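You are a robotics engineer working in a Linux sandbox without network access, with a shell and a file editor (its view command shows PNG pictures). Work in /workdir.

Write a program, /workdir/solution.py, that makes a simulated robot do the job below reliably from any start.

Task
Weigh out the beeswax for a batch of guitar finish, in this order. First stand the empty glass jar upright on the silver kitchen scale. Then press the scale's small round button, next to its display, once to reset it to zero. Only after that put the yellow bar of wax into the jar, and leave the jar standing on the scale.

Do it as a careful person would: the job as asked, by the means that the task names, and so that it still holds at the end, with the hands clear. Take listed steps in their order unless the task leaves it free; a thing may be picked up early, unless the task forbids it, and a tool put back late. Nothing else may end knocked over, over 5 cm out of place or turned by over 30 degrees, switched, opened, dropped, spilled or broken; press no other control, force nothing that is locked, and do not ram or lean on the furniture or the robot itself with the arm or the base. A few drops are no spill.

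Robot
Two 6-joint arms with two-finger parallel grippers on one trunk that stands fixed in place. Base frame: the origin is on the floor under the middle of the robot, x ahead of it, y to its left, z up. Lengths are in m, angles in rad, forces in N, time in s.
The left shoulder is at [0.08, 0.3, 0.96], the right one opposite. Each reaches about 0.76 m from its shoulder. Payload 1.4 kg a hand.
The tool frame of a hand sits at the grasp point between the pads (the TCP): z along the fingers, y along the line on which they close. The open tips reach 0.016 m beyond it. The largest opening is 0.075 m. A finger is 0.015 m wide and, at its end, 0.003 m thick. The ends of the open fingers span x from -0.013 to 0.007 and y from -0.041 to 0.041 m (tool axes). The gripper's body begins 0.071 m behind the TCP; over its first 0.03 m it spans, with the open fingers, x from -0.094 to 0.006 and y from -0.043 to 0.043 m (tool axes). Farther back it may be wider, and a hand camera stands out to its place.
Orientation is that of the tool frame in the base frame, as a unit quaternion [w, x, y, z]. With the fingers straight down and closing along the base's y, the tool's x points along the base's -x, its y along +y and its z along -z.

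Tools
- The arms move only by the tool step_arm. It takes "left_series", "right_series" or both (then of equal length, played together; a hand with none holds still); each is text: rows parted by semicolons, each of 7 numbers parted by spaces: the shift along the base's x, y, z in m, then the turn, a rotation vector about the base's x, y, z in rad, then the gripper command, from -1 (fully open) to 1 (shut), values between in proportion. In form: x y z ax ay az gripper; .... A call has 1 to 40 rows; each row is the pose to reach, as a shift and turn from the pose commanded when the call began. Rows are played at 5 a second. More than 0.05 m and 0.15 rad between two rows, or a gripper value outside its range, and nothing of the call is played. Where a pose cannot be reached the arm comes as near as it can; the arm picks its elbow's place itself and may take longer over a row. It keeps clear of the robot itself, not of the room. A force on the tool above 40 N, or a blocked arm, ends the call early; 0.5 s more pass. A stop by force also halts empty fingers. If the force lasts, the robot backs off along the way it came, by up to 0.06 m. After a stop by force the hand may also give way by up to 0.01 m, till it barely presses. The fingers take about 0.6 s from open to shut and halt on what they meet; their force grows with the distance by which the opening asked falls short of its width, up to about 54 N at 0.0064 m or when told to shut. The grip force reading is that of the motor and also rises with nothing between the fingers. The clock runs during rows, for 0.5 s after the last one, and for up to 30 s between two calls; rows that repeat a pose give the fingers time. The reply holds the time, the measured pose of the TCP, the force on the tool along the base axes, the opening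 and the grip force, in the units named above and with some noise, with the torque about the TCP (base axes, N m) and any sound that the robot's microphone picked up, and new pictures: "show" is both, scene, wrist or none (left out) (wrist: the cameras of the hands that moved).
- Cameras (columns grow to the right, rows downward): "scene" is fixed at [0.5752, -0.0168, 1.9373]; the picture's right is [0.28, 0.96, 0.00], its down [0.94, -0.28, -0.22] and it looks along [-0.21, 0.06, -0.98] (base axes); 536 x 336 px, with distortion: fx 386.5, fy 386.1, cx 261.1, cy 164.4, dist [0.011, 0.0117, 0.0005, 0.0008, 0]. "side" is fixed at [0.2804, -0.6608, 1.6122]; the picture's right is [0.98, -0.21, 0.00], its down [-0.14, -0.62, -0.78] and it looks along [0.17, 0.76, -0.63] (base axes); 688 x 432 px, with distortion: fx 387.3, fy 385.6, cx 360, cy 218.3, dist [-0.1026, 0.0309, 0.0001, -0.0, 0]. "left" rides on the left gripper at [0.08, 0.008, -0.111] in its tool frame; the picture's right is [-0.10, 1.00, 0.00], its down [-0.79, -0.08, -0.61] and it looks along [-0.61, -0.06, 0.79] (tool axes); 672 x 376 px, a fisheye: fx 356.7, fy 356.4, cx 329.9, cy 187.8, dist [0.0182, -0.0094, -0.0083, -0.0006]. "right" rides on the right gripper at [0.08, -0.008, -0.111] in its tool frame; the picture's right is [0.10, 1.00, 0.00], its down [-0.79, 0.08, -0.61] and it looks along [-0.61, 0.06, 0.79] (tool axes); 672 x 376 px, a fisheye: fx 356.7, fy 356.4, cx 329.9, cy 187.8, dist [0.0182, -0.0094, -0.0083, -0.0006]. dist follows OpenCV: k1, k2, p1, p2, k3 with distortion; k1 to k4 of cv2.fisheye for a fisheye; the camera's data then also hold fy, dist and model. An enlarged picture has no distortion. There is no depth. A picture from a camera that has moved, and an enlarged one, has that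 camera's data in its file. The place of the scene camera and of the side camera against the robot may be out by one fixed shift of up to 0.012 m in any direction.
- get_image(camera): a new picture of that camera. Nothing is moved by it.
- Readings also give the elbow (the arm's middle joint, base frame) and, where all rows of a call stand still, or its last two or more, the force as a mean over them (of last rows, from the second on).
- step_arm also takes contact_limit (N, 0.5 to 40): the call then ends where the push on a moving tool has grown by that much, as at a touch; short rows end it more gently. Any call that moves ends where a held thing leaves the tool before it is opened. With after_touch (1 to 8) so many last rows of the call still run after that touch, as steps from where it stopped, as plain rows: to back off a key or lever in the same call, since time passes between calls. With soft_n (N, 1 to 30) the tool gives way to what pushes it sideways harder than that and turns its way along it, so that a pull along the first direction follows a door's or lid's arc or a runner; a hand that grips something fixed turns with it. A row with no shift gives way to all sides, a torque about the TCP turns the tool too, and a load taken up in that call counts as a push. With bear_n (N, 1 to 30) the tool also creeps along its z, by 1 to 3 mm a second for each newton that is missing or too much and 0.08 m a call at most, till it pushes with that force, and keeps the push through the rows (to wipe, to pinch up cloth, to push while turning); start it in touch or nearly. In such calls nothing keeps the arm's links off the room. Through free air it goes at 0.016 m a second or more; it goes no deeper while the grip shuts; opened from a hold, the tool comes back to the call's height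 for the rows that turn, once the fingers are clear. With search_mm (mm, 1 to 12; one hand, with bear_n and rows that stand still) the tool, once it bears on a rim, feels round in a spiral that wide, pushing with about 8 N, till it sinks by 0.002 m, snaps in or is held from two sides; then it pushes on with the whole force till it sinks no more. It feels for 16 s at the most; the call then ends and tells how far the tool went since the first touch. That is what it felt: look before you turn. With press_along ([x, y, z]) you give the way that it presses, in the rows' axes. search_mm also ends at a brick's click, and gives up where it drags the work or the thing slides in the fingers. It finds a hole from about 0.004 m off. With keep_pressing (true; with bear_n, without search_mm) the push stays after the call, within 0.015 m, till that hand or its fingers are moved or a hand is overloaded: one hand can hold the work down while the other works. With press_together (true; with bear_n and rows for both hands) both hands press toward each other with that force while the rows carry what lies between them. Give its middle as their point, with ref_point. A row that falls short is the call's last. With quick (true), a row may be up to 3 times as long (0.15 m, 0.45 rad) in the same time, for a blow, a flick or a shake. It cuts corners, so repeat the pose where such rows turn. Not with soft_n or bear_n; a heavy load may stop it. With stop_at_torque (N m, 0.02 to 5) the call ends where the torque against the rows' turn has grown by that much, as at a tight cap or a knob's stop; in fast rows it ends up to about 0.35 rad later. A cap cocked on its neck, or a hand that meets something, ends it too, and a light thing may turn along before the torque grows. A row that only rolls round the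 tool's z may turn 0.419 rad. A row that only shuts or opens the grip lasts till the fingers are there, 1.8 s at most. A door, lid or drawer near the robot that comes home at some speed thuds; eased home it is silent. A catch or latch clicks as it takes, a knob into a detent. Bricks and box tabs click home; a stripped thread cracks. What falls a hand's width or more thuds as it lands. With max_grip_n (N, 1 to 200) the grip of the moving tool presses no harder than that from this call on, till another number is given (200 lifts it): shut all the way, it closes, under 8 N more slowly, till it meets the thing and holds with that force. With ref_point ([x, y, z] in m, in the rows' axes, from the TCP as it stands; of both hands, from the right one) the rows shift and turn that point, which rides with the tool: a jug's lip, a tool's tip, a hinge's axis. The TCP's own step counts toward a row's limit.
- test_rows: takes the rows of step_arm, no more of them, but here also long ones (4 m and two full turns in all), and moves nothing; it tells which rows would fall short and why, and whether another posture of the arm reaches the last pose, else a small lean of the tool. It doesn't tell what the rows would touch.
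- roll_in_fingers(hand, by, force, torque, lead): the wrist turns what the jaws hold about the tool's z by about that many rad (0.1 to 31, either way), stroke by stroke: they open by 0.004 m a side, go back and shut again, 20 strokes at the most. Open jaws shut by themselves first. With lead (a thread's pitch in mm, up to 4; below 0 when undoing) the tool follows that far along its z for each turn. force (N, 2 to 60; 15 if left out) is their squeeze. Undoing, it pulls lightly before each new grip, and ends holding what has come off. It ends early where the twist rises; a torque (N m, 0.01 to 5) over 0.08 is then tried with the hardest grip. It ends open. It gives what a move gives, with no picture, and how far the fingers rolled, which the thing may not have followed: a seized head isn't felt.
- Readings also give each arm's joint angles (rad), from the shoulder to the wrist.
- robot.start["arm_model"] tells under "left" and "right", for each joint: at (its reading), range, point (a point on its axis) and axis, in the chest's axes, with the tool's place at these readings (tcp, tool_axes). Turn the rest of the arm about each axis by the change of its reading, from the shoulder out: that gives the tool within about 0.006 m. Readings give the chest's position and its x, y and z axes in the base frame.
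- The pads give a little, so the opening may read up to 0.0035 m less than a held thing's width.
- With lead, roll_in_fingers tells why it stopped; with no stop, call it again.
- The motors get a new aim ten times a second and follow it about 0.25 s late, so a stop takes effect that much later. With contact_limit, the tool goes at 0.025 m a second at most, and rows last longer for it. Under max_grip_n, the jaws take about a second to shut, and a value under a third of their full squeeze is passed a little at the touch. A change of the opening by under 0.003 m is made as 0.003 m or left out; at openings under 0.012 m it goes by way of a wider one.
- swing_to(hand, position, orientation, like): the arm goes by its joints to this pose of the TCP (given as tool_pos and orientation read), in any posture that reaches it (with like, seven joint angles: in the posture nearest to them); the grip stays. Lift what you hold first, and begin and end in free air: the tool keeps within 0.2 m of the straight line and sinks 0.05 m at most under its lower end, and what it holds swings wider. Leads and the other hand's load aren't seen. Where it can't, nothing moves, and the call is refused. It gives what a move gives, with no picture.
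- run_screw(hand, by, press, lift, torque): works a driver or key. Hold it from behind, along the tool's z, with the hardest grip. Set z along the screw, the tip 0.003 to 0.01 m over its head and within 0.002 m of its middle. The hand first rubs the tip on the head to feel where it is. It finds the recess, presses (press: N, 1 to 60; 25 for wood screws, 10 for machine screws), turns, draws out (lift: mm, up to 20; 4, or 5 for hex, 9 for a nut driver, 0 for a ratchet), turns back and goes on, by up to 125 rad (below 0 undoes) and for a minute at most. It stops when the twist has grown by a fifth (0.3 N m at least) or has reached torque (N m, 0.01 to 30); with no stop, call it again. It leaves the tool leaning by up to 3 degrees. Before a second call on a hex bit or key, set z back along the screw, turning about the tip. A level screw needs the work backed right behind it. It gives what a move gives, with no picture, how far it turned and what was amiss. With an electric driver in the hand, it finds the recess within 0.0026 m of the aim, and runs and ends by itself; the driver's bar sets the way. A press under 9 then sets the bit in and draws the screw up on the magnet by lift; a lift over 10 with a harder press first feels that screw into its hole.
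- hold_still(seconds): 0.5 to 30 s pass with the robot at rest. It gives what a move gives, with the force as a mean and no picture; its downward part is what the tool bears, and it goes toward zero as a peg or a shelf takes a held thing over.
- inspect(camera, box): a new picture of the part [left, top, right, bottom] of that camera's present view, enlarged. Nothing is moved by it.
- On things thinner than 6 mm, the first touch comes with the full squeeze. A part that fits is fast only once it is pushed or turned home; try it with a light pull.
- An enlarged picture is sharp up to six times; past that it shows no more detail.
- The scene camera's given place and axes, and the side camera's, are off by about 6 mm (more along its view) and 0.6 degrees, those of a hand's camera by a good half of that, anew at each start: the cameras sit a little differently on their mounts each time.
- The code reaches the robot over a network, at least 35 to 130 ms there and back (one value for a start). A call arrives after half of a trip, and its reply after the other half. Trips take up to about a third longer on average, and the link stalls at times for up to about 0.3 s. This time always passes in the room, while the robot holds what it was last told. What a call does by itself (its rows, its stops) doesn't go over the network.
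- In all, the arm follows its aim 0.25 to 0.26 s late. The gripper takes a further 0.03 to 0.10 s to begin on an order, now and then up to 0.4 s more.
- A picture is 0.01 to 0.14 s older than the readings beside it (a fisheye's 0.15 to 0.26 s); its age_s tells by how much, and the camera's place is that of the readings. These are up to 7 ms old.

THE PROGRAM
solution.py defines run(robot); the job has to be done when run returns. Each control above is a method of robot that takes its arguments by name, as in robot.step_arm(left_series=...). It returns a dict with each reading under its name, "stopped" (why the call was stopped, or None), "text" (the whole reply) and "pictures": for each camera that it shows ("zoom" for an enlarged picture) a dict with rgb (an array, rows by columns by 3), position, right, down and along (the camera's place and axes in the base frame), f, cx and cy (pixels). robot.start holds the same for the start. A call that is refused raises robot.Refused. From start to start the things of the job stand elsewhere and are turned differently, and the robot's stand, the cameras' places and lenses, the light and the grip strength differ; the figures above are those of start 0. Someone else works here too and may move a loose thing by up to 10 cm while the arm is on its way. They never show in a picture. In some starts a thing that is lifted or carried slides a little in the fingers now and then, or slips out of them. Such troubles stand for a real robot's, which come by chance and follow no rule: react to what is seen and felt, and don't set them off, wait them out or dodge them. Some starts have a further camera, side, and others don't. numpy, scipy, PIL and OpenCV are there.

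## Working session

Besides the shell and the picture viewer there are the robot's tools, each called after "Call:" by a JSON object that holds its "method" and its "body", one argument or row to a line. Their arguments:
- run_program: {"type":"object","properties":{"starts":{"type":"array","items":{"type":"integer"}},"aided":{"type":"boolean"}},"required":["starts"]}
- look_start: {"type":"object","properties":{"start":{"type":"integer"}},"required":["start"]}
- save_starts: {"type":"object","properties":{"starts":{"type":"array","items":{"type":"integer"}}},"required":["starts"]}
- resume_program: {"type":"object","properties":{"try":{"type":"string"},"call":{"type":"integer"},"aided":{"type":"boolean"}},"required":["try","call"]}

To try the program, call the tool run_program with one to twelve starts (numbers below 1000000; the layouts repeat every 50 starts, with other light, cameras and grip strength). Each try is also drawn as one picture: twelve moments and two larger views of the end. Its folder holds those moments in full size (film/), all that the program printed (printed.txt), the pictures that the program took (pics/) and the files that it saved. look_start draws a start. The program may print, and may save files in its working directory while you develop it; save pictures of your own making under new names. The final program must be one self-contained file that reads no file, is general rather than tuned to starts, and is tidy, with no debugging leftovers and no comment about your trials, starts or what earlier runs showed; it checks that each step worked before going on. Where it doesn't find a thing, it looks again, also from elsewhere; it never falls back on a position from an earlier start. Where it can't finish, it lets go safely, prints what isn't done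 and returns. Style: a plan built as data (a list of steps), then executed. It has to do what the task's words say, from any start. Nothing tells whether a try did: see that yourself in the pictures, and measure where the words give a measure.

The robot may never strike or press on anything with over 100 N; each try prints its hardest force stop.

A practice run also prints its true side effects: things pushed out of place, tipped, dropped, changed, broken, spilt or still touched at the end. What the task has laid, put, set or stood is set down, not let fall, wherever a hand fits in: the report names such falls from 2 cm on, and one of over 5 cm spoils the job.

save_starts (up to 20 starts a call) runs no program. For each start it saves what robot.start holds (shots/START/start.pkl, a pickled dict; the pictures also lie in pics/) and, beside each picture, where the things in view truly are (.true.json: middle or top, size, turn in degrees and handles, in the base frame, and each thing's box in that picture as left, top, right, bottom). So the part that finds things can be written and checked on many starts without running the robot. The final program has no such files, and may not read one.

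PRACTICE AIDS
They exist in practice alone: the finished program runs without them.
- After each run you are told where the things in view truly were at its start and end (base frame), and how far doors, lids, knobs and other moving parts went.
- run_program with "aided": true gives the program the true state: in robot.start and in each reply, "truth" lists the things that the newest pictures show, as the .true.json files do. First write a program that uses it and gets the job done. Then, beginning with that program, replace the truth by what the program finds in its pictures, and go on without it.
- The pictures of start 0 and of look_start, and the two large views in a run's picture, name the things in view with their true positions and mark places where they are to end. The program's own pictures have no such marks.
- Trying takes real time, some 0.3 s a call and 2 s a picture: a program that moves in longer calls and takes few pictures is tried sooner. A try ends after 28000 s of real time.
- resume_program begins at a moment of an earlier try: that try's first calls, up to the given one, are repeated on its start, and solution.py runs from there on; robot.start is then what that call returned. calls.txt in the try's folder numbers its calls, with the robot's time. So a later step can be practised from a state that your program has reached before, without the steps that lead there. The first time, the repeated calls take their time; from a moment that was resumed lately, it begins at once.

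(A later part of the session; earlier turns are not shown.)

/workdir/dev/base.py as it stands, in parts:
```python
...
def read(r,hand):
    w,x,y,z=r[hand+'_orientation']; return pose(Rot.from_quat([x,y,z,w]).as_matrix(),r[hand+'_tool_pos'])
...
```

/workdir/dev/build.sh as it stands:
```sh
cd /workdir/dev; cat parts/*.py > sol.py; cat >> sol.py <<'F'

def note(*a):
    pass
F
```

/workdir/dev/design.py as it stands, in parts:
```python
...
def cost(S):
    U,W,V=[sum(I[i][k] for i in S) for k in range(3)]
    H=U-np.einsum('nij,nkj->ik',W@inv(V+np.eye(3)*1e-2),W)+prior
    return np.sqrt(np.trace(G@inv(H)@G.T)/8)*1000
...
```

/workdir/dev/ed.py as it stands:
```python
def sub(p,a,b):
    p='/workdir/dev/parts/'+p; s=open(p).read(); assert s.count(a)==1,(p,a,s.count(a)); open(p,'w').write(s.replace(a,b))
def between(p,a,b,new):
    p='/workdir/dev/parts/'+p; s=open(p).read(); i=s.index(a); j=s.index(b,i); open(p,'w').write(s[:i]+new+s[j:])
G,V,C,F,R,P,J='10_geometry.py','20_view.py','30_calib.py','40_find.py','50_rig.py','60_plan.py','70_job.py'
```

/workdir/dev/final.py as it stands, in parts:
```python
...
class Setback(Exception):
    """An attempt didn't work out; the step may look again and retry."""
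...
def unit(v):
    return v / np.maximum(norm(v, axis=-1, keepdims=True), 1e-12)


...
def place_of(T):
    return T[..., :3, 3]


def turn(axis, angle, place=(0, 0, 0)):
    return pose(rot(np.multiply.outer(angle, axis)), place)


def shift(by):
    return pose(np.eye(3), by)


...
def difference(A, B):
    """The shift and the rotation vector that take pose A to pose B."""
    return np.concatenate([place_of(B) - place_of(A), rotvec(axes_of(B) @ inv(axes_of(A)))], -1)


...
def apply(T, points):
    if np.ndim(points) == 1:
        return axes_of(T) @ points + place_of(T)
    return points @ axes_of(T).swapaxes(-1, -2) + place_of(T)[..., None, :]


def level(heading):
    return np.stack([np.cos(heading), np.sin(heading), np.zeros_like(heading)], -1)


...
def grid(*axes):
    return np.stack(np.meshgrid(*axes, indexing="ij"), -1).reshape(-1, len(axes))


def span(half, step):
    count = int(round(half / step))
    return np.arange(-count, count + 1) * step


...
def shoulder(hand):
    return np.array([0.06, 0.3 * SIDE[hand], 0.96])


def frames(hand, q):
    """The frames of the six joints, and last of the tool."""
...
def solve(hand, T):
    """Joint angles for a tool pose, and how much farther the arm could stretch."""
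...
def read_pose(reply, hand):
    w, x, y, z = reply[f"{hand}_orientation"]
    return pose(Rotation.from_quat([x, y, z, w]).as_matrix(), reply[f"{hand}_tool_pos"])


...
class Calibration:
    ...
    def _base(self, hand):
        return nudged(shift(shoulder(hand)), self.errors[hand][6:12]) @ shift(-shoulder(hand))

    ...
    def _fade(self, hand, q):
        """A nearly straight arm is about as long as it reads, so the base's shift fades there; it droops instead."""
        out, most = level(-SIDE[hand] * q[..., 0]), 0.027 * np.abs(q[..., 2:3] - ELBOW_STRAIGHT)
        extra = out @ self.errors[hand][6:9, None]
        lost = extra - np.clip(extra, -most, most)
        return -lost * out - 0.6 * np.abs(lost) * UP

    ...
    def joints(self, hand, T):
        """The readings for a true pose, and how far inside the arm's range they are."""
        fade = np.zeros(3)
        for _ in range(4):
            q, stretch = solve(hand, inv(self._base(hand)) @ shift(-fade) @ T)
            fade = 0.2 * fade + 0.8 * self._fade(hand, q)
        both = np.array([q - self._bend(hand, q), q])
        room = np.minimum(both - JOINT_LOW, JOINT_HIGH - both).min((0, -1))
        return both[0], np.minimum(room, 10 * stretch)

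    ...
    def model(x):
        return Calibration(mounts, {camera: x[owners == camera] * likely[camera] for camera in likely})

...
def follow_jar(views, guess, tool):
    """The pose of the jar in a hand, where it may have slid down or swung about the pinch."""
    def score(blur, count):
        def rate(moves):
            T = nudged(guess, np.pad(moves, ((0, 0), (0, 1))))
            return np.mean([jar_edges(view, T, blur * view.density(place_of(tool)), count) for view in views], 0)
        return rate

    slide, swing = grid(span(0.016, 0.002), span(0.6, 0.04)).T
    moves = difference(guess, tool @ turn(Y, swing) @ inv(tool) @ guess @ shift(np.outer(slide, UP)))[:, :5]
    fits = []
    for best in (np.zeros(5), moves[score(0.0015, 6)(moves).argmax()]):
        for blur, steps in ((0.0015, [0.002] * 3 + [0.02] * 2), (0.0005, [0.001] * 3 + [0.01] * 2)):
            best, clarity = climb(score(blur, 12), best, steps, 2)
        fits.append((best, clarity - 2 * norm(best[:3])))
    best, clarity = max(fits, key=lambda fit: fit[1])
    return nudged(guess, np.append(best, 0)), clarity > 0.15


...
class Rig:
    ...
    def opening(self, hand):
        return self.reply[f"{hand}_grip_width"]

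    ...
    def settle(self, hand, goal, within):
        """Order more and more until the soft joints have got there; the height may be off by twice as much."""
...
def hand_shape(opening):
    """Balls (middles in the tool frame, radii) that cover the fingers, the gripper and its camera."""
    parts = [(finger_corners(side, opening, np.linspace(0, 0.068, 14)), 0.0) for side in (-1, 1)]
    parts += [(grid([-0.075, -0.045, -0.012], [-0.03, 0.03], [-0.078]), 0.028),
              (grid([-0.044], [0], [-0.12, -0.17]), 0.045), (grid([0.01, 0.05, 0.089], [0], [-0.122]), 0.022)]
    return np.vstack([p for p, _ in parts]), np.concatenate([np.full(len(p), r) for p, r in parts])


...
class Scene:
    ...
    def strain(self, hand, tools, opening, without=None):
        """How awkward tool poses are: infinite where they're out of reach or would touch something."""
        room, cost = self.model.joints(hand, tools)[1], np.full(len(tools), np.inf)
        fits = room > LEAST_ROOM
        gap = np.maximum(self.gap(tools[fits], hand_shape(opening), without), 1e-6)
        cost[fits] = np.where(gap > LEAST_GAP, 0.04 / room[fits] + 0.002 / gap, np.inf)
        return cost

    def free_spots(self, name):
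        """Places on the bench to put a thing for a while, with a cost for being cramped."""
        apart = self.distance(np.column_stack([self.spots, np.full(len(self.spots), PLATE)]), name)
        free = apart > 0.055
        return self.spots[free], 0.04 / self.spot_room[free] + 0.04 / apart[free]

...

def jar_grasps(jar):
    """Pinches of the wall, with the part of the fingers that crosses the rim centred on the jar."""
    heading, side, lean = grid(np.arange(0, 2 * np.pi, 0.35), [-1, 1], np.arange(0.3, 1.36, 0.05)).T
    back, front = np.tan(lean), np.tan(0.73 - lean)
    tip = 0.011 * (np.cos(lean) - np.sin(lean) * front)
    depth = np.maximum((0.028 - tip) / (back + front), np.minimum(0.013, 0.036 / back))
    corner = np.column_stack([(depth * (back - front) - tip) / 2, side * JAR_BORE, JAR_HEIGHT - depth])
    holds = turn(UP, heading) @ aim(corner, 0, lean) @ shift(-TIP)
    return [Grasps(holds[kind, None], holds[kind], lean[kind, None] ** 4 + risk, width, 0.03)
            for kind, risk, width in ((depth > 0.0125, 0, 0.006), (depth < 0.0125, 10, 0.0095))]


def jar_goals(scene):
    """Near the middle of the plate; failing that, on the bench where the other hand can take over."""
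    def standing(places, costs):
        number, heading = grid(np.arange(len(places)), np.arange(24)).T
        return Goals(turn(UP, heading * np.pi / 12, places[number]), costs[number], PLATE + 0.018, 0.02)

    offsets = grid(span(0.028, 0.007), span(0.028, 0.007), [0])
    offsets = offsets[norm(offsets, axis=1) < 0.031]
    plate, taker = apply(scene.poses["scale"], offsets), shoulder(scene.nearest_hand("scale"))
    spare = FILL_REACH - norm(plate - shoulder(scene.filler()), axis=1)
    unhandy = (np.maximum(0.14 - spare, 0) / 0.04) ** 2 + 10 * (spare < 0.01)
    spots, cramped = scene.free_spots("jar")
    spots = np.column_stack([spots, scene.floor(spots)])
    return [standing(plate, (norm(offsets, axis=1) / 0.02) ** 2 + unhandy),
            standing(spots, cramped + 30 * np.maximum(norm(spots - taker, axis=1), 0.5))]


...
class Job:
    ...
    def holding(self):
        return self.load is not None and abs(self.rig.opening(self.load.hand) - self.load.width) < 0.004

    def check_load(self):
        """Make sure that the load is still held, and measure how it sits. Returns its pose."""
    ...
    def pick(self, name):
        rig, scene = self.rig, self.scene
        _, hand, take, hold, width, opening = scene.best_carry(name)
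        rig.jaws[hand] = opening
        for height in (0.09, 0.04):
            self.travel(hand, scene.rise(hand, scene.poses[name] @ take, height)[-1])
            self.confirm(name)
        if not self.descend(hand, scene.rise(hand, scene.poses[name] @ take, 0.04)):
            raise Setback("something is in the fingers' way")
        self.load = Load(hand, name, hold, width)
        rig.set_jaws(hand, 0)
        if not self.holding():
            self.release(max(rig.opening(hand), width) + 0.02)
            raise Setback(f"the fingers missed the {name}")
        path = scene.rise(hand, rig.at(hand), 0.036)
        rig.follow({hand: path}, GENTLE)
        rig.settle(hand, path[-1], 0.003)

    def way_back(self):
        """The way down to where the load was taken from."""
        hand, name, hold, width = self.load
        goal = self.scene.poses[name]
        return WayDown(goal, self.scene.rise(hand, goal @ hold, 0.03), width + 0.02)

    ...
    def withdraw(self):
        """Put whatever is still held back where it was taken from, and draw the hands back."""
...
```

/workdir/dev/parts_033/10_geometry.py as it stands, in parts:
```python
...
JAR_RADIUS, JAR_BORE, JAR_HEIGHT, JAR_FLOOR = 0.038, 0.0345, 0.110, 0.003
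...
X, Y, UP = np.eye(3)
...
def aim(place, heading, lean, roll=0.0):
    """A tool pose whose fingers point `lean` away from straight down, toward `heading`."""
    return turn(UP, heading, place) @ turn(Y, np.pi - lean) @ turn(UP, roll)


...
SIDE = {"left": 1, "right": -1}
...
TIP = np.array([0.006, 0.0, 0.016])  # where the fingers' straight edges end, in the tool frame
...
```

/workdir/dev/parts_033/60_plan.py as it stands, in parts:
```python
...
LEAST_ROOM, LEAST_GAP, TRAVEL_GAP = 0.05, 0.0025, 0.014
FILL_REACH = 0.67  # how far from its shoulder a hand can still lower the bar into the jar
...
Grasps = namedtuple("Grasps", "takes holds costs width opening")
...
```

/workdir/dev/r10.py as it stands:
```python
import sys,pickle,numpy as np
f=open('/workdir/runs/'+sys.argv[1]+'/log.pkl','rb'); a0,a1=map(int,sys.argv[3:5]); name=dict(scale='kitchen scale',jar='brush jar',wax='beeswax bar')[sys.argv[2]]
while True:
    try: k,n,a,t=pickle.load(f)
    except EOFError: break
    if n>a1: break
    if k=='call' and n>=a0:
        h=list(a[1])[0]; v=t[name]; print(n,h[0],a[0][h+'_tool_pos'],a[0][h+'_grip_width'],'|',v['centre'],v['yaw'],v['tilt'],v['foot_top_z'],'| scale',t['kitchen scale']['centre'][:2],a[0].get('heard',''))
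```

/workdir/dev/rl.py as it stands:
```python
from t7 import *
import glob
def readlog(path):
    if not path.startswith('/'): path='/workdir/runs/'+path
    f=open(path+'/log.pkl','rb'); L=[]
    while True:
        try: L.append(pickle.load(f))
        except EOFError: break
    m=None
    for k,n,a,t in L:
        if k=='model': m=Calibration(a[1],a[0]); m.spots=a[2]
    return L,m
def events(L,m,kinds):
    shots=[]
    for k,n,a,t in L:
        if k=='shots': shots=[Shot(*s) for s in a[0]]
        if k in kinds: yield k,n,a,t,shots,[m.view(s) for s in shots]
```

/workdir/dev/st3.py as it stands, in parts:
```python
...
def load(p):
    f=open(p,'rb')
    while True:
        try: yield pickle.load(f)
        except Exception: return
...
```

```bash
cd /workdir/dev; f=../runs/034_start311/log.txt; awk -F'[][]' '$2>=112 && $2<=134' $f | grep -v "shots\|edges\|route" | cut -c1-165; python3 r10.py 034_start311 jar 114 135 | cut -c1-150; echo; f=../runs/034_start309/log.txt; awk -F'[][]' '$2>=140 && $2<=147' $f | grep -v "shots\|edges\|route" | cut -c1-150
```

```text
[112] call t=89.1 r n4 [ 482.7  142.8 1017.8] dq[-4.  -6.6 15.3 -8.1  1.9 -0.1] F[4.9 2.9 2. ] w30.2 g0.0   
[112] settle [-0.9  1.1  4.   0.4 -0.2 -0.1]
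[113] call t=89.9 r n1 [ 481.6  143.6 1019.9] dq[-2.6 -1.6  4.6  1.9  3.3 -1.1] F[-3.2 -2.6 -2.5] w30.2 g0.0   
[113] settle [ 0.2  0.3  1.9  0.4 -0.1 -0.1]
[114] call t=91.2 r n4 [481.2 144.1 993.7] dq[ -2.1  -3.7  31.1 -17.5   2.7   0.2] F[5.7 4.5 1.9] w30.2 g0.1   
[114] settle [ 0.6  0.1  8.3  0.6 -0.4 -0.1]
[115] call t=92.0 r n1 [ 482.   145.  1001.5] dq[-1.3  3.2  8.3 -3.7  3.5 -0.6] F[-3.  -3.5 -2.3] w30.2 g0.0   
[115] settle [-0.1 -0.8  0.4  0.2 -0.  -0.1]
[116] call t=94.4 r n4 [ 480.6  144.  1003.4] dq[-1.5 -3.9 12.7  0.2  2.2  2.7] F[-2.3 -2.6  0.5] w5.7 g34.8 {'max_grip_n': 35}  
[117] call t=96.9 r n7 [ 475.4  141.4 1027.9] dq[ 0.1  5.1 25.5 17.8  1.   5. ] F[-2.7 -2.7 -4.2] w2.2 g32.6   
[117] settle [ 4.5  1.6 11.5  1.6 -2.  -0.1]
[118] call t=97.9 r n2 [ 479.8  142.2 1031.3] dq[-2.6  7.4 32.7 11.3 -1.   4.2] F[ 9.8 10.2  1.5] w2.3 g32.5   
[118] settle [ 2.1 -0.9  8.   0.7 -1.  -0.2]
[119] call t=98.8 r n1 [ 479.   142.8 1033.4] dq[ 1.2  8.6 36.1 14.4 -0.2  6. ] F[-8.1 -6.9 -6.8] w2.3 g32.9   
[119] settle [ 1.9 -0.5  5.8  0.6 -0.7 -0.1]
[120] call t=99.6 r n1 [ 480.1  142.8 1035.6] dq[ 1.  10.6 35.8 15.3 -2.6  5.2] F[ 2.9  2.2 -0.8] w2.3 g32.9   
[120] settle [ 1.6 -1.2  3.6  0.3 -0.5 -0.2]
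[124] follow jar [-0.004  0.007 -0.002  0.01   0.015] 0.135
[124] held jar  NO at [503.6 138.9 986.9] moved [-4.   6.5 -2.   0.6  0.9 -0. ] up 1.5 | err [ 1.6  3.9 18.9] tilt 5 foot [0.909, 1.027]
[124] goal [ 531.8 -137.8  918. ] (1.4, 0.0)
[125] call t=105.0 r n14 [ 506.7 -120.4 1043.4] dq[ 2.1 17.   9.  -0.6  8.8 10.8] F[ 1.2  1.9 -1.2] w2.3 g33.6   
[125] settle [-3.2 -4.  -7.7 -1.5  0.6  0.3]
[126] call t=105.8 r n1 [ 505.5 -121.2 1042.8] dq[  2.9  10.   12.9 -16.3   3.4  15.9] F[-2.   0.6 -1.5] w2.2 g32.5   
[126] settle [-2.1 -3.  -7.2 -1.2  1.   0. ]
[127] call t=106.6 r n1 [ 503.9 -121.7 1043.1] dq[ 3.2  9.8 -0.6 -6.6 -7.1  5.2] F[-1.1 -0.1 -1.1] w2.2 g32.9   
[127] settle [-0.6 -2.6 -7.4 -0.7  1.  -0.8]
[128] call t=107.3 r n1 [ 503.6 -122.2 1042.8] dq[  3.6   5.7  -0.5 -11.8 -12.6   5.7] F[-5.4 -0.2 -3.1] w2.2 g32.6   
[128] settle [-0.3 -2.1 -7.1 -0.6  0.9 -0.6]
[129] call t=108.1 r n1 [ 503.3 -122.2 1042.8] dq[  4.6   1.3  10.1 -25.  -18.3   4.3] F[ 0.8 -0.1 -0.6] w2.2 g32.4   
[129] settle [-0.1 -1.9 -7.1 -0.5  0.7 -0.5]
[130] call t=108.9 r n1 [ 501.1 -124.  1042.6] dq[  4.3  -1.1  10.6 -14.6 -18.7   0.5] F[-3.7  0.5 -2.3] w2.2 g32.4   
[130] settle [ 2.1 -0.4 -6.8 -0.1 -0.1 -0.3]
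[131] call t=109.6 r n1 [ 500.4 -125.4 1042.7] dq[  3.1  -5.5  13.4  -7.2 -18.    0.1] F[-5.7  0.  -3.6] w2.2 g32.4   
[134] spot scale 0.015 ok at [ 532.5 -138.   918. ] moved [ 0.7 -0.3  0.   0.   0.   0.1] up 0.0 | err [2.5 3.  9. ] tilt 0 foot [0.9, 0.918]
114 r [0.4812, 0.1441, 0.9937] 0.0302 | [0.508, 0.128, 0.955] -56.0 0 [0.9, 1.01] | scale [0.53, -0.141] 
115 r [0.482, 0.145, 1.0015] 0.0302 | [0.508, 0.128, 0.955] -56.0 0 [0.9, 1.01] | scale [0.53, -0.141] 
116 r [0.4806, 0.144, 1.0034] 0.0057 | [0.509, 0.13, 0.956] -51.0 2 [0.899, 1.013] | scale [0.53, -0.141] 
117 r [0.4754, 0.1414, 1.0279] 0.0022 | [0.497, 0.131, 0.96] -46.0 6 [0.9, 1.021] | scale [0.53, -0.141] 
118 r [0.4798, 0.1422, 1.0313] 0.0023 | [0.5, 0.134, 0.962] -45.0 6 [0.903, 1.022] | scale [0.53, -0.141] 
119 r [0.479, 0.1428, 1.0334] 0.0023 | [0.501, 0.134, 0.967] -45.0 5 [0.907, 1.026] | scale [0.53, -0.141] 
120 r [0.4801, 0.1428, 1.0356] 0.0023 | [0.502, 0.135, 0.968] -45.0 5 [0.909, 1.027] | scale [0.53, -0.141] 
125 r [0.5067, -0.1204, 1.0434] 0.0023 | [0.542, -0.098, 0.984] -37.0 35 [0.909, 1.059] | scale [0.53, -0.141] 
126 r [0.5055, -0.1212, 1.0428] 0.0022 | [0.542, -0.098, 0.984] -36.0 35 [0.909, 1.059] | scale [0.53, -0.141] 
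127 r [0.5039, -0.1217, 1.0431] 0.0022 | [0.54, -0.099, 0.984] -36.0 35 [0.909, 1.059] | scale [0.53, -0.141] 
128 r [0.5036, -0.1222, 1.0428] 0.0022 | [0.54, -0.099, 0.984] -36.0 35 [0.91, 1.059] | scale [0.53, -0.141] 
129 r [0.5033, -0.1222, 1.0428] 0.0022 | [0.54, -0.1, 0.984] -36.0 35 [0.909, 1.059] | scale [0.53, -0.141] 
130 r [0.5011, -0.124, 1.0426] 0.0022 | [0.539, -0.102, 0.984] -37.0 35 [0.91, 1.059] | scale [0.53, -0.141] 
131 r [0.5004, -0.1254, 1.0427] 0.0022 | [0.538, -0.104, 0.984] -37.0 35 [0.91, 1.059] | scale [0.53, -0.141] 

[140] call t=114.9 l n3 [ 560.4 -181.7 1049.9] dq[ 1.8 19.4  1.5 48.7  1.8  4.8] F[-7.6  7.6 -4.2] w8.0 g36.5   
[140] settle [  0.8  -0.4 -13.6   0.9   0.8   0.1]
[141] call t=115.9 l n2 [ 560.2 -182.  1042.7] dq[ 1.6 18.2  1.  49.7 -0.7  5.8] F[-6.1  4.9 -4. ] w8.0 g36.8   
[141] settle [ 0.9 -0.4 -6.4  0.5  0.2  0.1]
[142] call t=116.6 l n1 [ 561.1 -182.4 1040. ] dq[ 0.9 13.4 11.7 36.7 -2.4  7. ] F[-4.9  4.5 -4. ] w8.0 g37.1   
[142] settle [ 0.1  0.1 -3.7  0.5  0.3  0.1]
[143] call t=117.4 l n1 [ 560.2 -182.  1044.3] dq[ 1.3  1.4 23.2 30.1 -3.9  3.7] F[-13.1  10.5  -6.1] w8.0 g36.8   
[143] settle [ 0.6 -0.6 -8.   0.4  0.6  0.2]
[144] call t=118.3 l n1 [ 561.3 -182.1 1045.7] dq[ 1.3 -4.  32.6 20.5  0.2  3.8] F[-11.9   9.7  -6. ] w8.0 g36.4   
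[144] settle [-0.7 -0.6 -9.5  0.3  0.6 -0.1]
[145] call t=119.1 l n1 [ 561.  -182.6 1046.4] dq[ 1.6 -8.5 40.5 15.6  0.8  1.9] F[-6.3  6.1 -3.6] w8.0 g37.0   
[145] settle [ -0.7  -0.4 -10.2   0.1   0.4  -0.1]
[146] call t=119.9 l n1 [ 560.9 -184.1 1046.8] dq[  3.1 -19.8  63.2   7.4   2.7   2.8] F[-5.8  3.9 -2.7] w8.0 g36.9   
```

```bash
cd /workdir/runs; cat 02[34]_*/log.txt 029_*/log.txt 03[2-5]_*/log.txt | grep "held" | awk '{print $3,$4}' | sort | uniq -c; grep "held .* NO" 02[34]_*/log.txt 029_*/log.txt 03[2-5]_*/log.txt | cut -c1-190; cat 029_*/log.txt 03[2-5]_*/log.txt | grep "follow jar" | awk '{print $NF}' | sort -n | head -12 | tr '\n' ' '; cd ../dev; cat > q12.py <<'E'
from rl import *
for run in sorted(glob.glob('/workdir/runs/02[349]_*')+glob.glob('/workdir/runs/03[2-5]_*')):
    try: L,m=readlog(run)
    except Exception: continue
    for k,n,a,t in L:
        if k=='call': last=a[0]
        if k=='carry': hand=a[0][1]; hold=a[0][3]; seen=0; worst=0
        if k=='held':
            seen+=1; d=norm(apply(inv(a[3])@a[2],TIP)-apply(hold,TIP))
            if d>0.009 and d>worst+0.003: worst=d; print(run[-12:],n,a[0],seen,'slid %.1f'%(d*1000),'w',last[hand+'_grip_width'],a[4], np.round(1000*apply(hold,TIP)),np.round(1000*apply(inv(a[3])@a[2],TIP)))
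E
python3 q12.py
```

```text
      5 jar NO
    204 jar ok
     10 stopped in
      1 t=104.8 l
      1 t=114.9 l
      1 t=120.7 r
      1 t=151.9 r
      1 t=152.3 l
      1 t=168.8 l
      1 t=228.9 r
      1 t=280.6 r
      1 t=298.8 r
      1 t=299.6 r
      1 t=321.2 r
    392 wax ok
029_start82/log.txt:[132] held jar  NO at [595.8  45.8 989.6] moved [ 7.  -0.5 -2.  -0.3 -0.   0. ] up 0.3 | err [  1.8 -15.2  -7.4] tilt 1 foot [0.941, 1.053]
029_start82/log.txt:[280] held jar  NO at [ 647.2  102.7 1007. ] moved [-2.   6.   1.  -0.   0.3 -0. ] up 1.9 | err [-10.8  -9.3   4. ] tilt 2 foot [0.946, 1.06]
033_start285/log.txt:[138] held jar  NO at [672.9 -50.8 997.2] moved [-8.1 12.1  8.5 -0.7  0.2  0. ] up 1.4 | err [-12.1   0.2   7.2] tilt 1 foot [0.934, 1.046]
034_start311/log.txt:[124] held jar  NO at [503.6 138.9 986.9] moved [-4.   6.5 -2.   0.6  0.9 -0. ] up 1.5 | err [ 1.6  3.9 18.9] tilt 5 foot [0.909, 1.027]
034_start311/log.txt:[138] held jar  NO at [ 539.3 -109.2  986.7] moved [18.9 53.3 -5.  25.6 -9.1 -0. ] up 27.0 | err [ 1.3 -5.2  2.7] tilt 35 foot [0.91, 1.059]
0.085 0.125 0.135 0.137 0.141 0.176 0.203 0.205 0.212 0.216 0.218 0.221 024_start153 342 wax 3 slid 9.8 w 0.0244 True [-23.  -2.   0.] [-26. -11.   1.]
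029_start135 159 jar 3 slid 10.5 w 0.0058 True [10. 34. 96.] [ 9. 24. 99.]
/029_start82 132 jar 2 slid 9.4 w 0.0059 False [ 8. 34. 91.] [-0. 35. 95.]
/029_start82 309 jar 3 slid 12.2 w 0.0023 True [ 9. 34. 93.] [  2.  35. 103.]
033_start135 157 jar 4 slid 11.3 w 0.0062 True [ 16. -34. 100.] [ 19. -45. 102.]
033_start258 135 jar 2 slid 11.5 w 0.0051 True [ 28. -21.  91.] [ 26. -24. 101.]
033_start285 138 jar 2 slid 13.5 w 0.0067 False [ 16. -34. 100.] [ 27. -36.  92.]
034_start300 222 wax 1 slid 18.6 w 0.044 True [ 5. -0. -2.] [ 4.  1. 16.]
034_start311 138 jar 2 slid 15.3 w 0.0022 False [-26.  25.  92.] [-28.  18. 105.]
034_start319 186 jar 4 slid 9.0 w 0.0031 True [-18. -30.  87.] [-23. -25.  93.]
```

```bash
cd /workdir/dev; cat > q13.py <<'E'
from rl import *
np.set_printoptions(precision=1,suppress=True,linewidth=200)
for run in ['029_start135','029_start82','033_start135','033_start285','033_start258']:
    L,m=readlog(run); print(run,{h:(m.errors[h][6:9]*1000,np.degrees(m.errors[h][15:])) for h in SIDE})
    for k,n,a,t in L:
        if k=='call': last=a[0]
        if k=='carry': hand=a[0][1]; first=None
        if k=='held' and a[0]=='jar':
            c=np.array(t['brush jar']['centre']); rel=apply(inv(a[2]),c)
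            if first is None: first=rel
            q=solve(hand,read_pose(last,hand))[0]
            print('  ',n,hand,'q',np.degrees(q-[0,0,0.24,0,np.pi/2,0]).round(),'fade',m._fade(hand,q)*1000,'truth-model',1000*(c-apply(a[2],first)),'w',last[hand+'_grip_width'],t['brush jar']['tilt'])
E
python3 q13.py
```

```text
029_start135 {'left': (array([11.2, -2. , -0.7]), array([2.2, 2.6, 1.8])), 'right': (array([-14.7,   2.8,  -1.9]), array([-3. ,  0.5, -0.5]))}
   128 left q [13. 22. 68. 16.  9.  5.] fade [-0.  0. -0.] truth-model [0. 0. 0.] w 0.0056 1
   140 left q [44. 53. 19. 29.  9.  6.] fade [-0.3  0.3 -0.3] truth-model [-1.5  4.6 -0.8] w 0.0056 3
   159 left q [44. 61.  8. 34.  9.  6.] fade [-4.   3.8 -3.3] truth-model [ 4.3 10.4  0.9] w 0.0058 1
   202 right q [  7.  16.  79.  13. -12.  -5.] fade [-0. -0. -0.] truth-model [0. 0. 0.] w 0.0059 1
   212 right q [14. 56. 13. 39. -6. -2.] fade [ 7.3  1.8 -4.5] truth-model [ 0.4 -2.3 -5.5] w 0.0059 2
   224 right q [14. 52. 26. 28. -6. -2.] fade [ 1.2  0.3 -0.7] truth-model [ 1.2 -1.1 -2.5] w 0.0059 1
029_start82 {'left': (array([-22.6,   1.2,   2.3]), array([-4.8, -1.6, -2.1])), 'right': (array([21.8,  0.5, -4.8]), array([4.7, 1.2, 0.7]))}
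   122 left q [ 4. 17. 69. 37.  5.  5.] fade [-0.  0. -0.] truth-model [-0.  0.  0.] w 0.0059 1
   132 left q [27. 47. 19. 60. 23. 19.] fade [10.5 -5.3 -7.1] truth-model [ 5.3 13.3  4.4] w 0.0059 1
   148 left q [27. 44. 29. 53. 22. 20.] fade [ 6.4 -3.2 -4.3] truth-model [3.8 7.9 1.5] w 0.0059 1
   280 left q [19. 48. 19. 48. 17. 13.] fade [11.9 -4.1 -7.6] truth-model [0. 0. 0.] w 0.0035 2
   291 left q [27. 39. 39. 42. 23. 18.] fade [ 2.  -1.  -1.3] truth-model [ -2.2 -10.   -4.2] w 0.0035 1
   309 left q [27. 36. 45. 38. 23. 19.] fade [-0.  0. -0.] truth-model [ -1.  -13.3  -7.6] w 0.0023 1
033_start135 {'left': (array([11.4, -0.6, -0.1]), array([2. , 2.5, 1.8])), 'right': (array([-14.8,   0.5,   0.1]), array([-3.3,  0.4, -0.4]))}
   123 left q [ 23.  22.  80. -11.  20.   5.] fade [-0.  0. -0.] truth-model [0. 0. 0.] w 0.0064 2
   134 left q [ 31.  57.  22.   8. -15.  -8.] fade [-0.  0. -0.] truth-model [ 1.   5.2 -1.9] w 0.0062 2
   144 left q [ 32.  57.  23.   4. -14.  -7.] fade [-0.  0. -0.] truth-model [ 0.3  5.9 -0.5] w 0.0062 5
   157 left q [ 31.  64.  10.  16. -15.  -7.] fade [-4.7  2.9 -3.3] truth-model [ 5.2 13.8  1.1] w 0.0062 0
033_start285 {'left': (array([ 7.1, -3.7, -0.3]), array([1.9, 2.6, 1.9])), 'right': (array([-13.4,   0.2,   2.6]), array([-4.3,  0.4, -0. ]))}
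   129 left q [ 22.  21.  81. -10.  19.   5.] fade [-0.  0. -0.] truth-model [ 0.  0. -0.] w 0.0067 2
   138 left q [ 30.  64.   6.  21. -17.  -7.] fade [-4.4  2.5 -3.1] truth-model [ 5.  17.4  0.2] w 0.0067 1
   153 left q [ 30.  59.  18.  14. -17.  -7.] fade [-0.  0. -0.] truth-model [ 1.7 10.6 -1.4] w 0.0067 0
033_start258 {'left': (array([ 2.9,  1.3, -1.2]), array([0.2, 0.8, 0.1])), 'right': (array([ 7.8,  0.6, -1.4]), array([1.1, 1.5, 3.3]))}
   126 right q [52. 48. 19. 48.  7.  6.] fade [-0. -0. -0.] truth-model [0. 0. 0.] w 0.0051 0
   135 right q [ 14.  43.  25.  49. -22. -20.] fade [-0. -0. -0.] truth-model [ 1.3 -1.2 -3.1] w 0.0051 1
   149 right q [ 14.  40.  35.  42. -21. -21.] fade [-0. -0. -0.] truth-model [ 1.3  0.1 -0.8] w 0.0051 0
```

```bash
cd /workdir/dev; cat > q14.py <<'E'
from rl import *
np.set_printoptions(precision=1,suppress=True,linewidth=200)
D=pickle.load(open('/tmp/farD.pkl','rb')); M={run[-2:]:readlog(run)[1] for run in glob.glob('/workdir/runs/028_*')}
for key in sorted({r[:2] for r in D}):
    R=sorted([r for r in D if r[:2]==key and r[6]>=10 and r[3][2]-0.24<0.6],key=lambda r:-r[3][2]); m=M[key[0]]; h=key[1]; A=[]
    for r in R:
        q=r[3]; out=level(-SIDE[h]*q[0]); tan=np.cross(UP,out); p=place_of(frames(h,q)[-1]); disp=apply(m._base(h),p)-p
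        lam=min(1,0.027*abs(q[2]-0.24)/abs(disp@out)); A.append([np.degrees(q[2]-0.24),1000*r[5][:3]@tan,1000*(lam-1)*disp@tan])
    if A: print(key,'\n',np.array(A).T)
E
python3 q14.py
```

```text
('13', 'left') 
 [[33.  29.3 28.4 24.8 19.6 13.2]
 [ 0.6  0.6  0.   0.3  5.5 11.4]
 [ 0.   0.   0.   0.   0.   0.9]]
('13', 'right') 
 [[32.7 30.4 27.5 24.7 23.1 19.4 18.1 14.4]
 [-0.8  3.4  0.1  4.2  1.4  7.   3.3  5.7]
 [ 0.   0.   0.8  1.3  1.5  3.2  2.3  2.8]]
('22', 'right') 
 [[33.5 32.1 28.7 27.9 23.  22.3 17.7 16.8 12.8 11.5 10.6  5.7]
 [-1.6 -1.1 -1.9 -1.  -1.9 -0.1 -0.9 -1.7 -1.  -2.1 -1.2 -1.1]
 [ 0.   0.   0.   0.   0.   0.   0.   0.   0.  -0.1  0.1 -0.9]]
('26', 'left') 
 [[33.9 22.1]
 [-1.  -2.6]
 [ 0.  -0.3]]
('26', 'right') 
 [[32.4 29.5 26.7 24.  20.6 17.5 17.  14.1 11.7  6.7  5.7]
 [ 0.1  0.6  0.4  0.7  0.3  0.9  0.3  0.2  1.2  0.1  0.9]
 [ 0.   0.   0.   0.   0.   0.   0.   0.   0.   0.   0. ]]
('27', 'left') 
 [[32.2 28.2 22.8 17.9 13.3  7.8]
 [ 0.4 -2.3 -4.8 -7.7 -6.8 -7.4]
 [-1.6 -2.9 -4.7 -6.4 -8.  -9.9]]
('27', 'right') 
 [[34.1 33.2 29.1 27.9 24.7 24.5 19.  19.  15.3 13.5 13.1  7. ]
 [-1.3 -0.5 -1.4 -1.  -0.8 -1.2 -1.5 -2.6 -0.9 -4.4 -1.2 -4.1]
 [ 0.   0.   0.   0.   0.   0.   0.   0.  -0.  -0.7 -0.1 -1.9]]
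('28', 'left') 
 [[32.1 31.  27.5 26.1 22.7 21.7 18.2 17.1 14.5 10.6  7.4]
 [-0.4  1.2 -0.5  1.1  0.1  0.5  0.5 -0.2 -0.  -0.3 -0. ]
 [ 0.   0.   0.   0.   0.  -0.3 -0.6 -1.4 -1.  -3.3 -4.2]]
('28', 'right') 
 [[32.3 29.3 26.5 24.8 22.6 20.4 16.7 16.7 13.4 12.9  8. ]
 [ 0.7  3.5  0.3  4.4  0.7  5.   2.1  6.   5.8  2.9  3.4]
 [-0.1  0.5 -0.4  1.1 -0.6  1.6 -0.9  2.   2.4 -1.1 -1.4]]
('35', 'left') 
 [[33.3 30.3 28.6 25.6 23.9 20.3 18.8 16.3 15.  12.8 12. ]
 [-0.5  1.5 -0.6  2.3 -0.7  4.9  0.7  5.8  3.2  5.6  5.8]
 [ 0.   0.   0.   0.   0.   0.   0.1 -0.2  0.5 -0.4  0.8]]
('35', 'right') 
 [[33.2 30.1 28.5 25.4 22.3 19.3 18.8 15.9 13.7 11.1 10.7]
 [-0.5 -2.1 -0.3 -2.7 -0.1 -3.2 -0.  -2.7 -0.3 -0.6 -2.6]
 [ 0.   0.  -0.3 -1.1 -0.8 -2.7 -1.  -3.5 -1.4 -1.6 -5. ]]
```

```bash
cd /workdir/dev; cat > /tmp/e.py <<'E'
import sys; sys.path.insert(0,'/workdir/dev')
from ed import *
sub(F,'''    slide, swing = grid(span(0.016, 0.002), span(0.6, 0.04)).T
    moves = difference(guess, tool @ turn(Y, swing) @ inv(tool) @ guess @ shift(np.outer(slide, UP)))[:, :5]
''','''    slide, swing, sag = grid(np.arange(-0.026, 0.013, 0.002), span(0.6, 0.04), span(0.08, 0.08)).T
    about_pinch = turn(Y, swing) @ turn(unit(np.cross(tool[2, :3], Y)), sag)
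    moves = difference(guess, tool @ about_pinch @ inv(tool) @ guess @ shift(np.outer(slide, UP)))[:, :5]
''')
between(P,"def jar_grasps","def jar_goals",'''def jar_grasps(jar):
    """Pinches of the wall, with the part of the fingers that crosses the rim centred on the jar.

    The flatter the hand, the less it gets to hold, so the flattest pinch is only for a jar that stands far off.
    """
    far = min(norm(place_of(jar) - shoulder(hand)) for hand in SIDE) > FILL_REACH
    heading, side, lean = grid(np.arange(0, 2 * np.pi, 0.35), [-1, 1], np.arange(0.3, 1.31 if far else 1.26, 0.05)).T
    back, front = np.tan(lean), np.tan(0.73 - lean)
    tip = 0.011 * (np.cos(lean) - np.sin(lean) * front)
    depth = np.maximum((0.028 - tip) / (back + front), np.minimum(0.013, 0.036 / back))
    corner = np.column_stack([(depth * (back - front) - tip) / 2, side * JAR_BORE, JAR_HEIGHT - depth])
    holds = turn(UP, heading) @ aim(corner, 0, lean) @ shift(-TIP)
    return [Grasps(holds[:, None], holds, (lean ** 4 + 20 * (depth < 0.013))[:, None], 0.007, 0.03)]


''')
sub(J,"self.load.width) < 0.004","self.load.width) < 0.005")
sub(J,'''        rig.settle(hand, path[-1], 0.003)

    def way_back''','''        rig.settle(hand, path[-1], 0.003)
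        if rig.opening(hand) < 0.8 * (JAR_RADIUS - JAR_BORE):
            self.check_load()
            self.withdraw()
            raise Setback(f"the {name} has slid to the very fingertips")

    def way_back''')
s=open('/workdir/dev/parts/'+C).read().replace('_fade','fade').replace("        fade = np.zeros(3)","        faded = np.zeros(3)").replace("shift(-fade)","shift(-faded)").replace("fade = 0.2 * fade +","faded = 0.2 * faded +"); open('/workdir/dev/parts/'+C,'w').write(s)
between(P,"        room, cost = self.model.joints(hand, tools)[1]","    def free_spots",'''        (q, room), cost = self.model.joints(hand, tools), np.full(len(tools), np.inf)
        fits = room > LEAST_ROOM
        gap = np.maximum(self.gap(tools[fits], hand_shape(opening), without), 1e-6)
        cost[fits] = np.where(gap > LEAST_GAP, 0.04 / room[fits] + 0.002 / gap, np.inf)
        return cost + 250 * norm(self.model.fade(hand, q), axis=1)

''')
E
python3 /tmp/e.py; sh build.sh; cat > q15.py <<'E'
from rl import *
from multiprocessing import Pool
import sys,time
def one(run):
    L,m=readlog(run); out=[]
    for k,n,a,t,shots,views in events(L,m,['held']):
        if a[0]!='jar': continue
        t0=time.process_time(); T,ok=follow_jar(views,a[1],a[2]); dt=time.process_time()-t0
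        c=np.array(t['brush jar']['centre']); e=lambda T:round(1000*norm(apply(T,0.055*UP)-c),1)
        out.append((run[-12:],n,bool(a[4]),e(a[3]),bool(ok),e(T),round(dt,1)))
    return out
runs=sum([sorted(glob.glob('/workdir/runs/'+p+'*')) for p in sys.argv[1:]],[])
with Pool(2) as p: R=sum(p.map(one,runs),[])
print(len(R),np.mean([r[-1] for r in R]))
for r in R:
    if not (r[2] and r[4]) or abs(r[3]-r[5])>2: print(*r)
E
OMP_NUM_THREADS=1 timeout 570 python3 q15.py 029 032 033 034 035
```

```text
173 1.6225433526011563
/029_start82 132 False 17.0 False 17.0 1.7
/029_start82 148 True 4.9 True 1.6 2.6
/029_start82 280 False 14.8 False 14.8 2.1
033_start285 138 False 14.1 True 4.8 2.1
034_start311 124 False 19.3 True 4.6 2.2
034_start311 138 False 6.0 False 3.4 1.9
```

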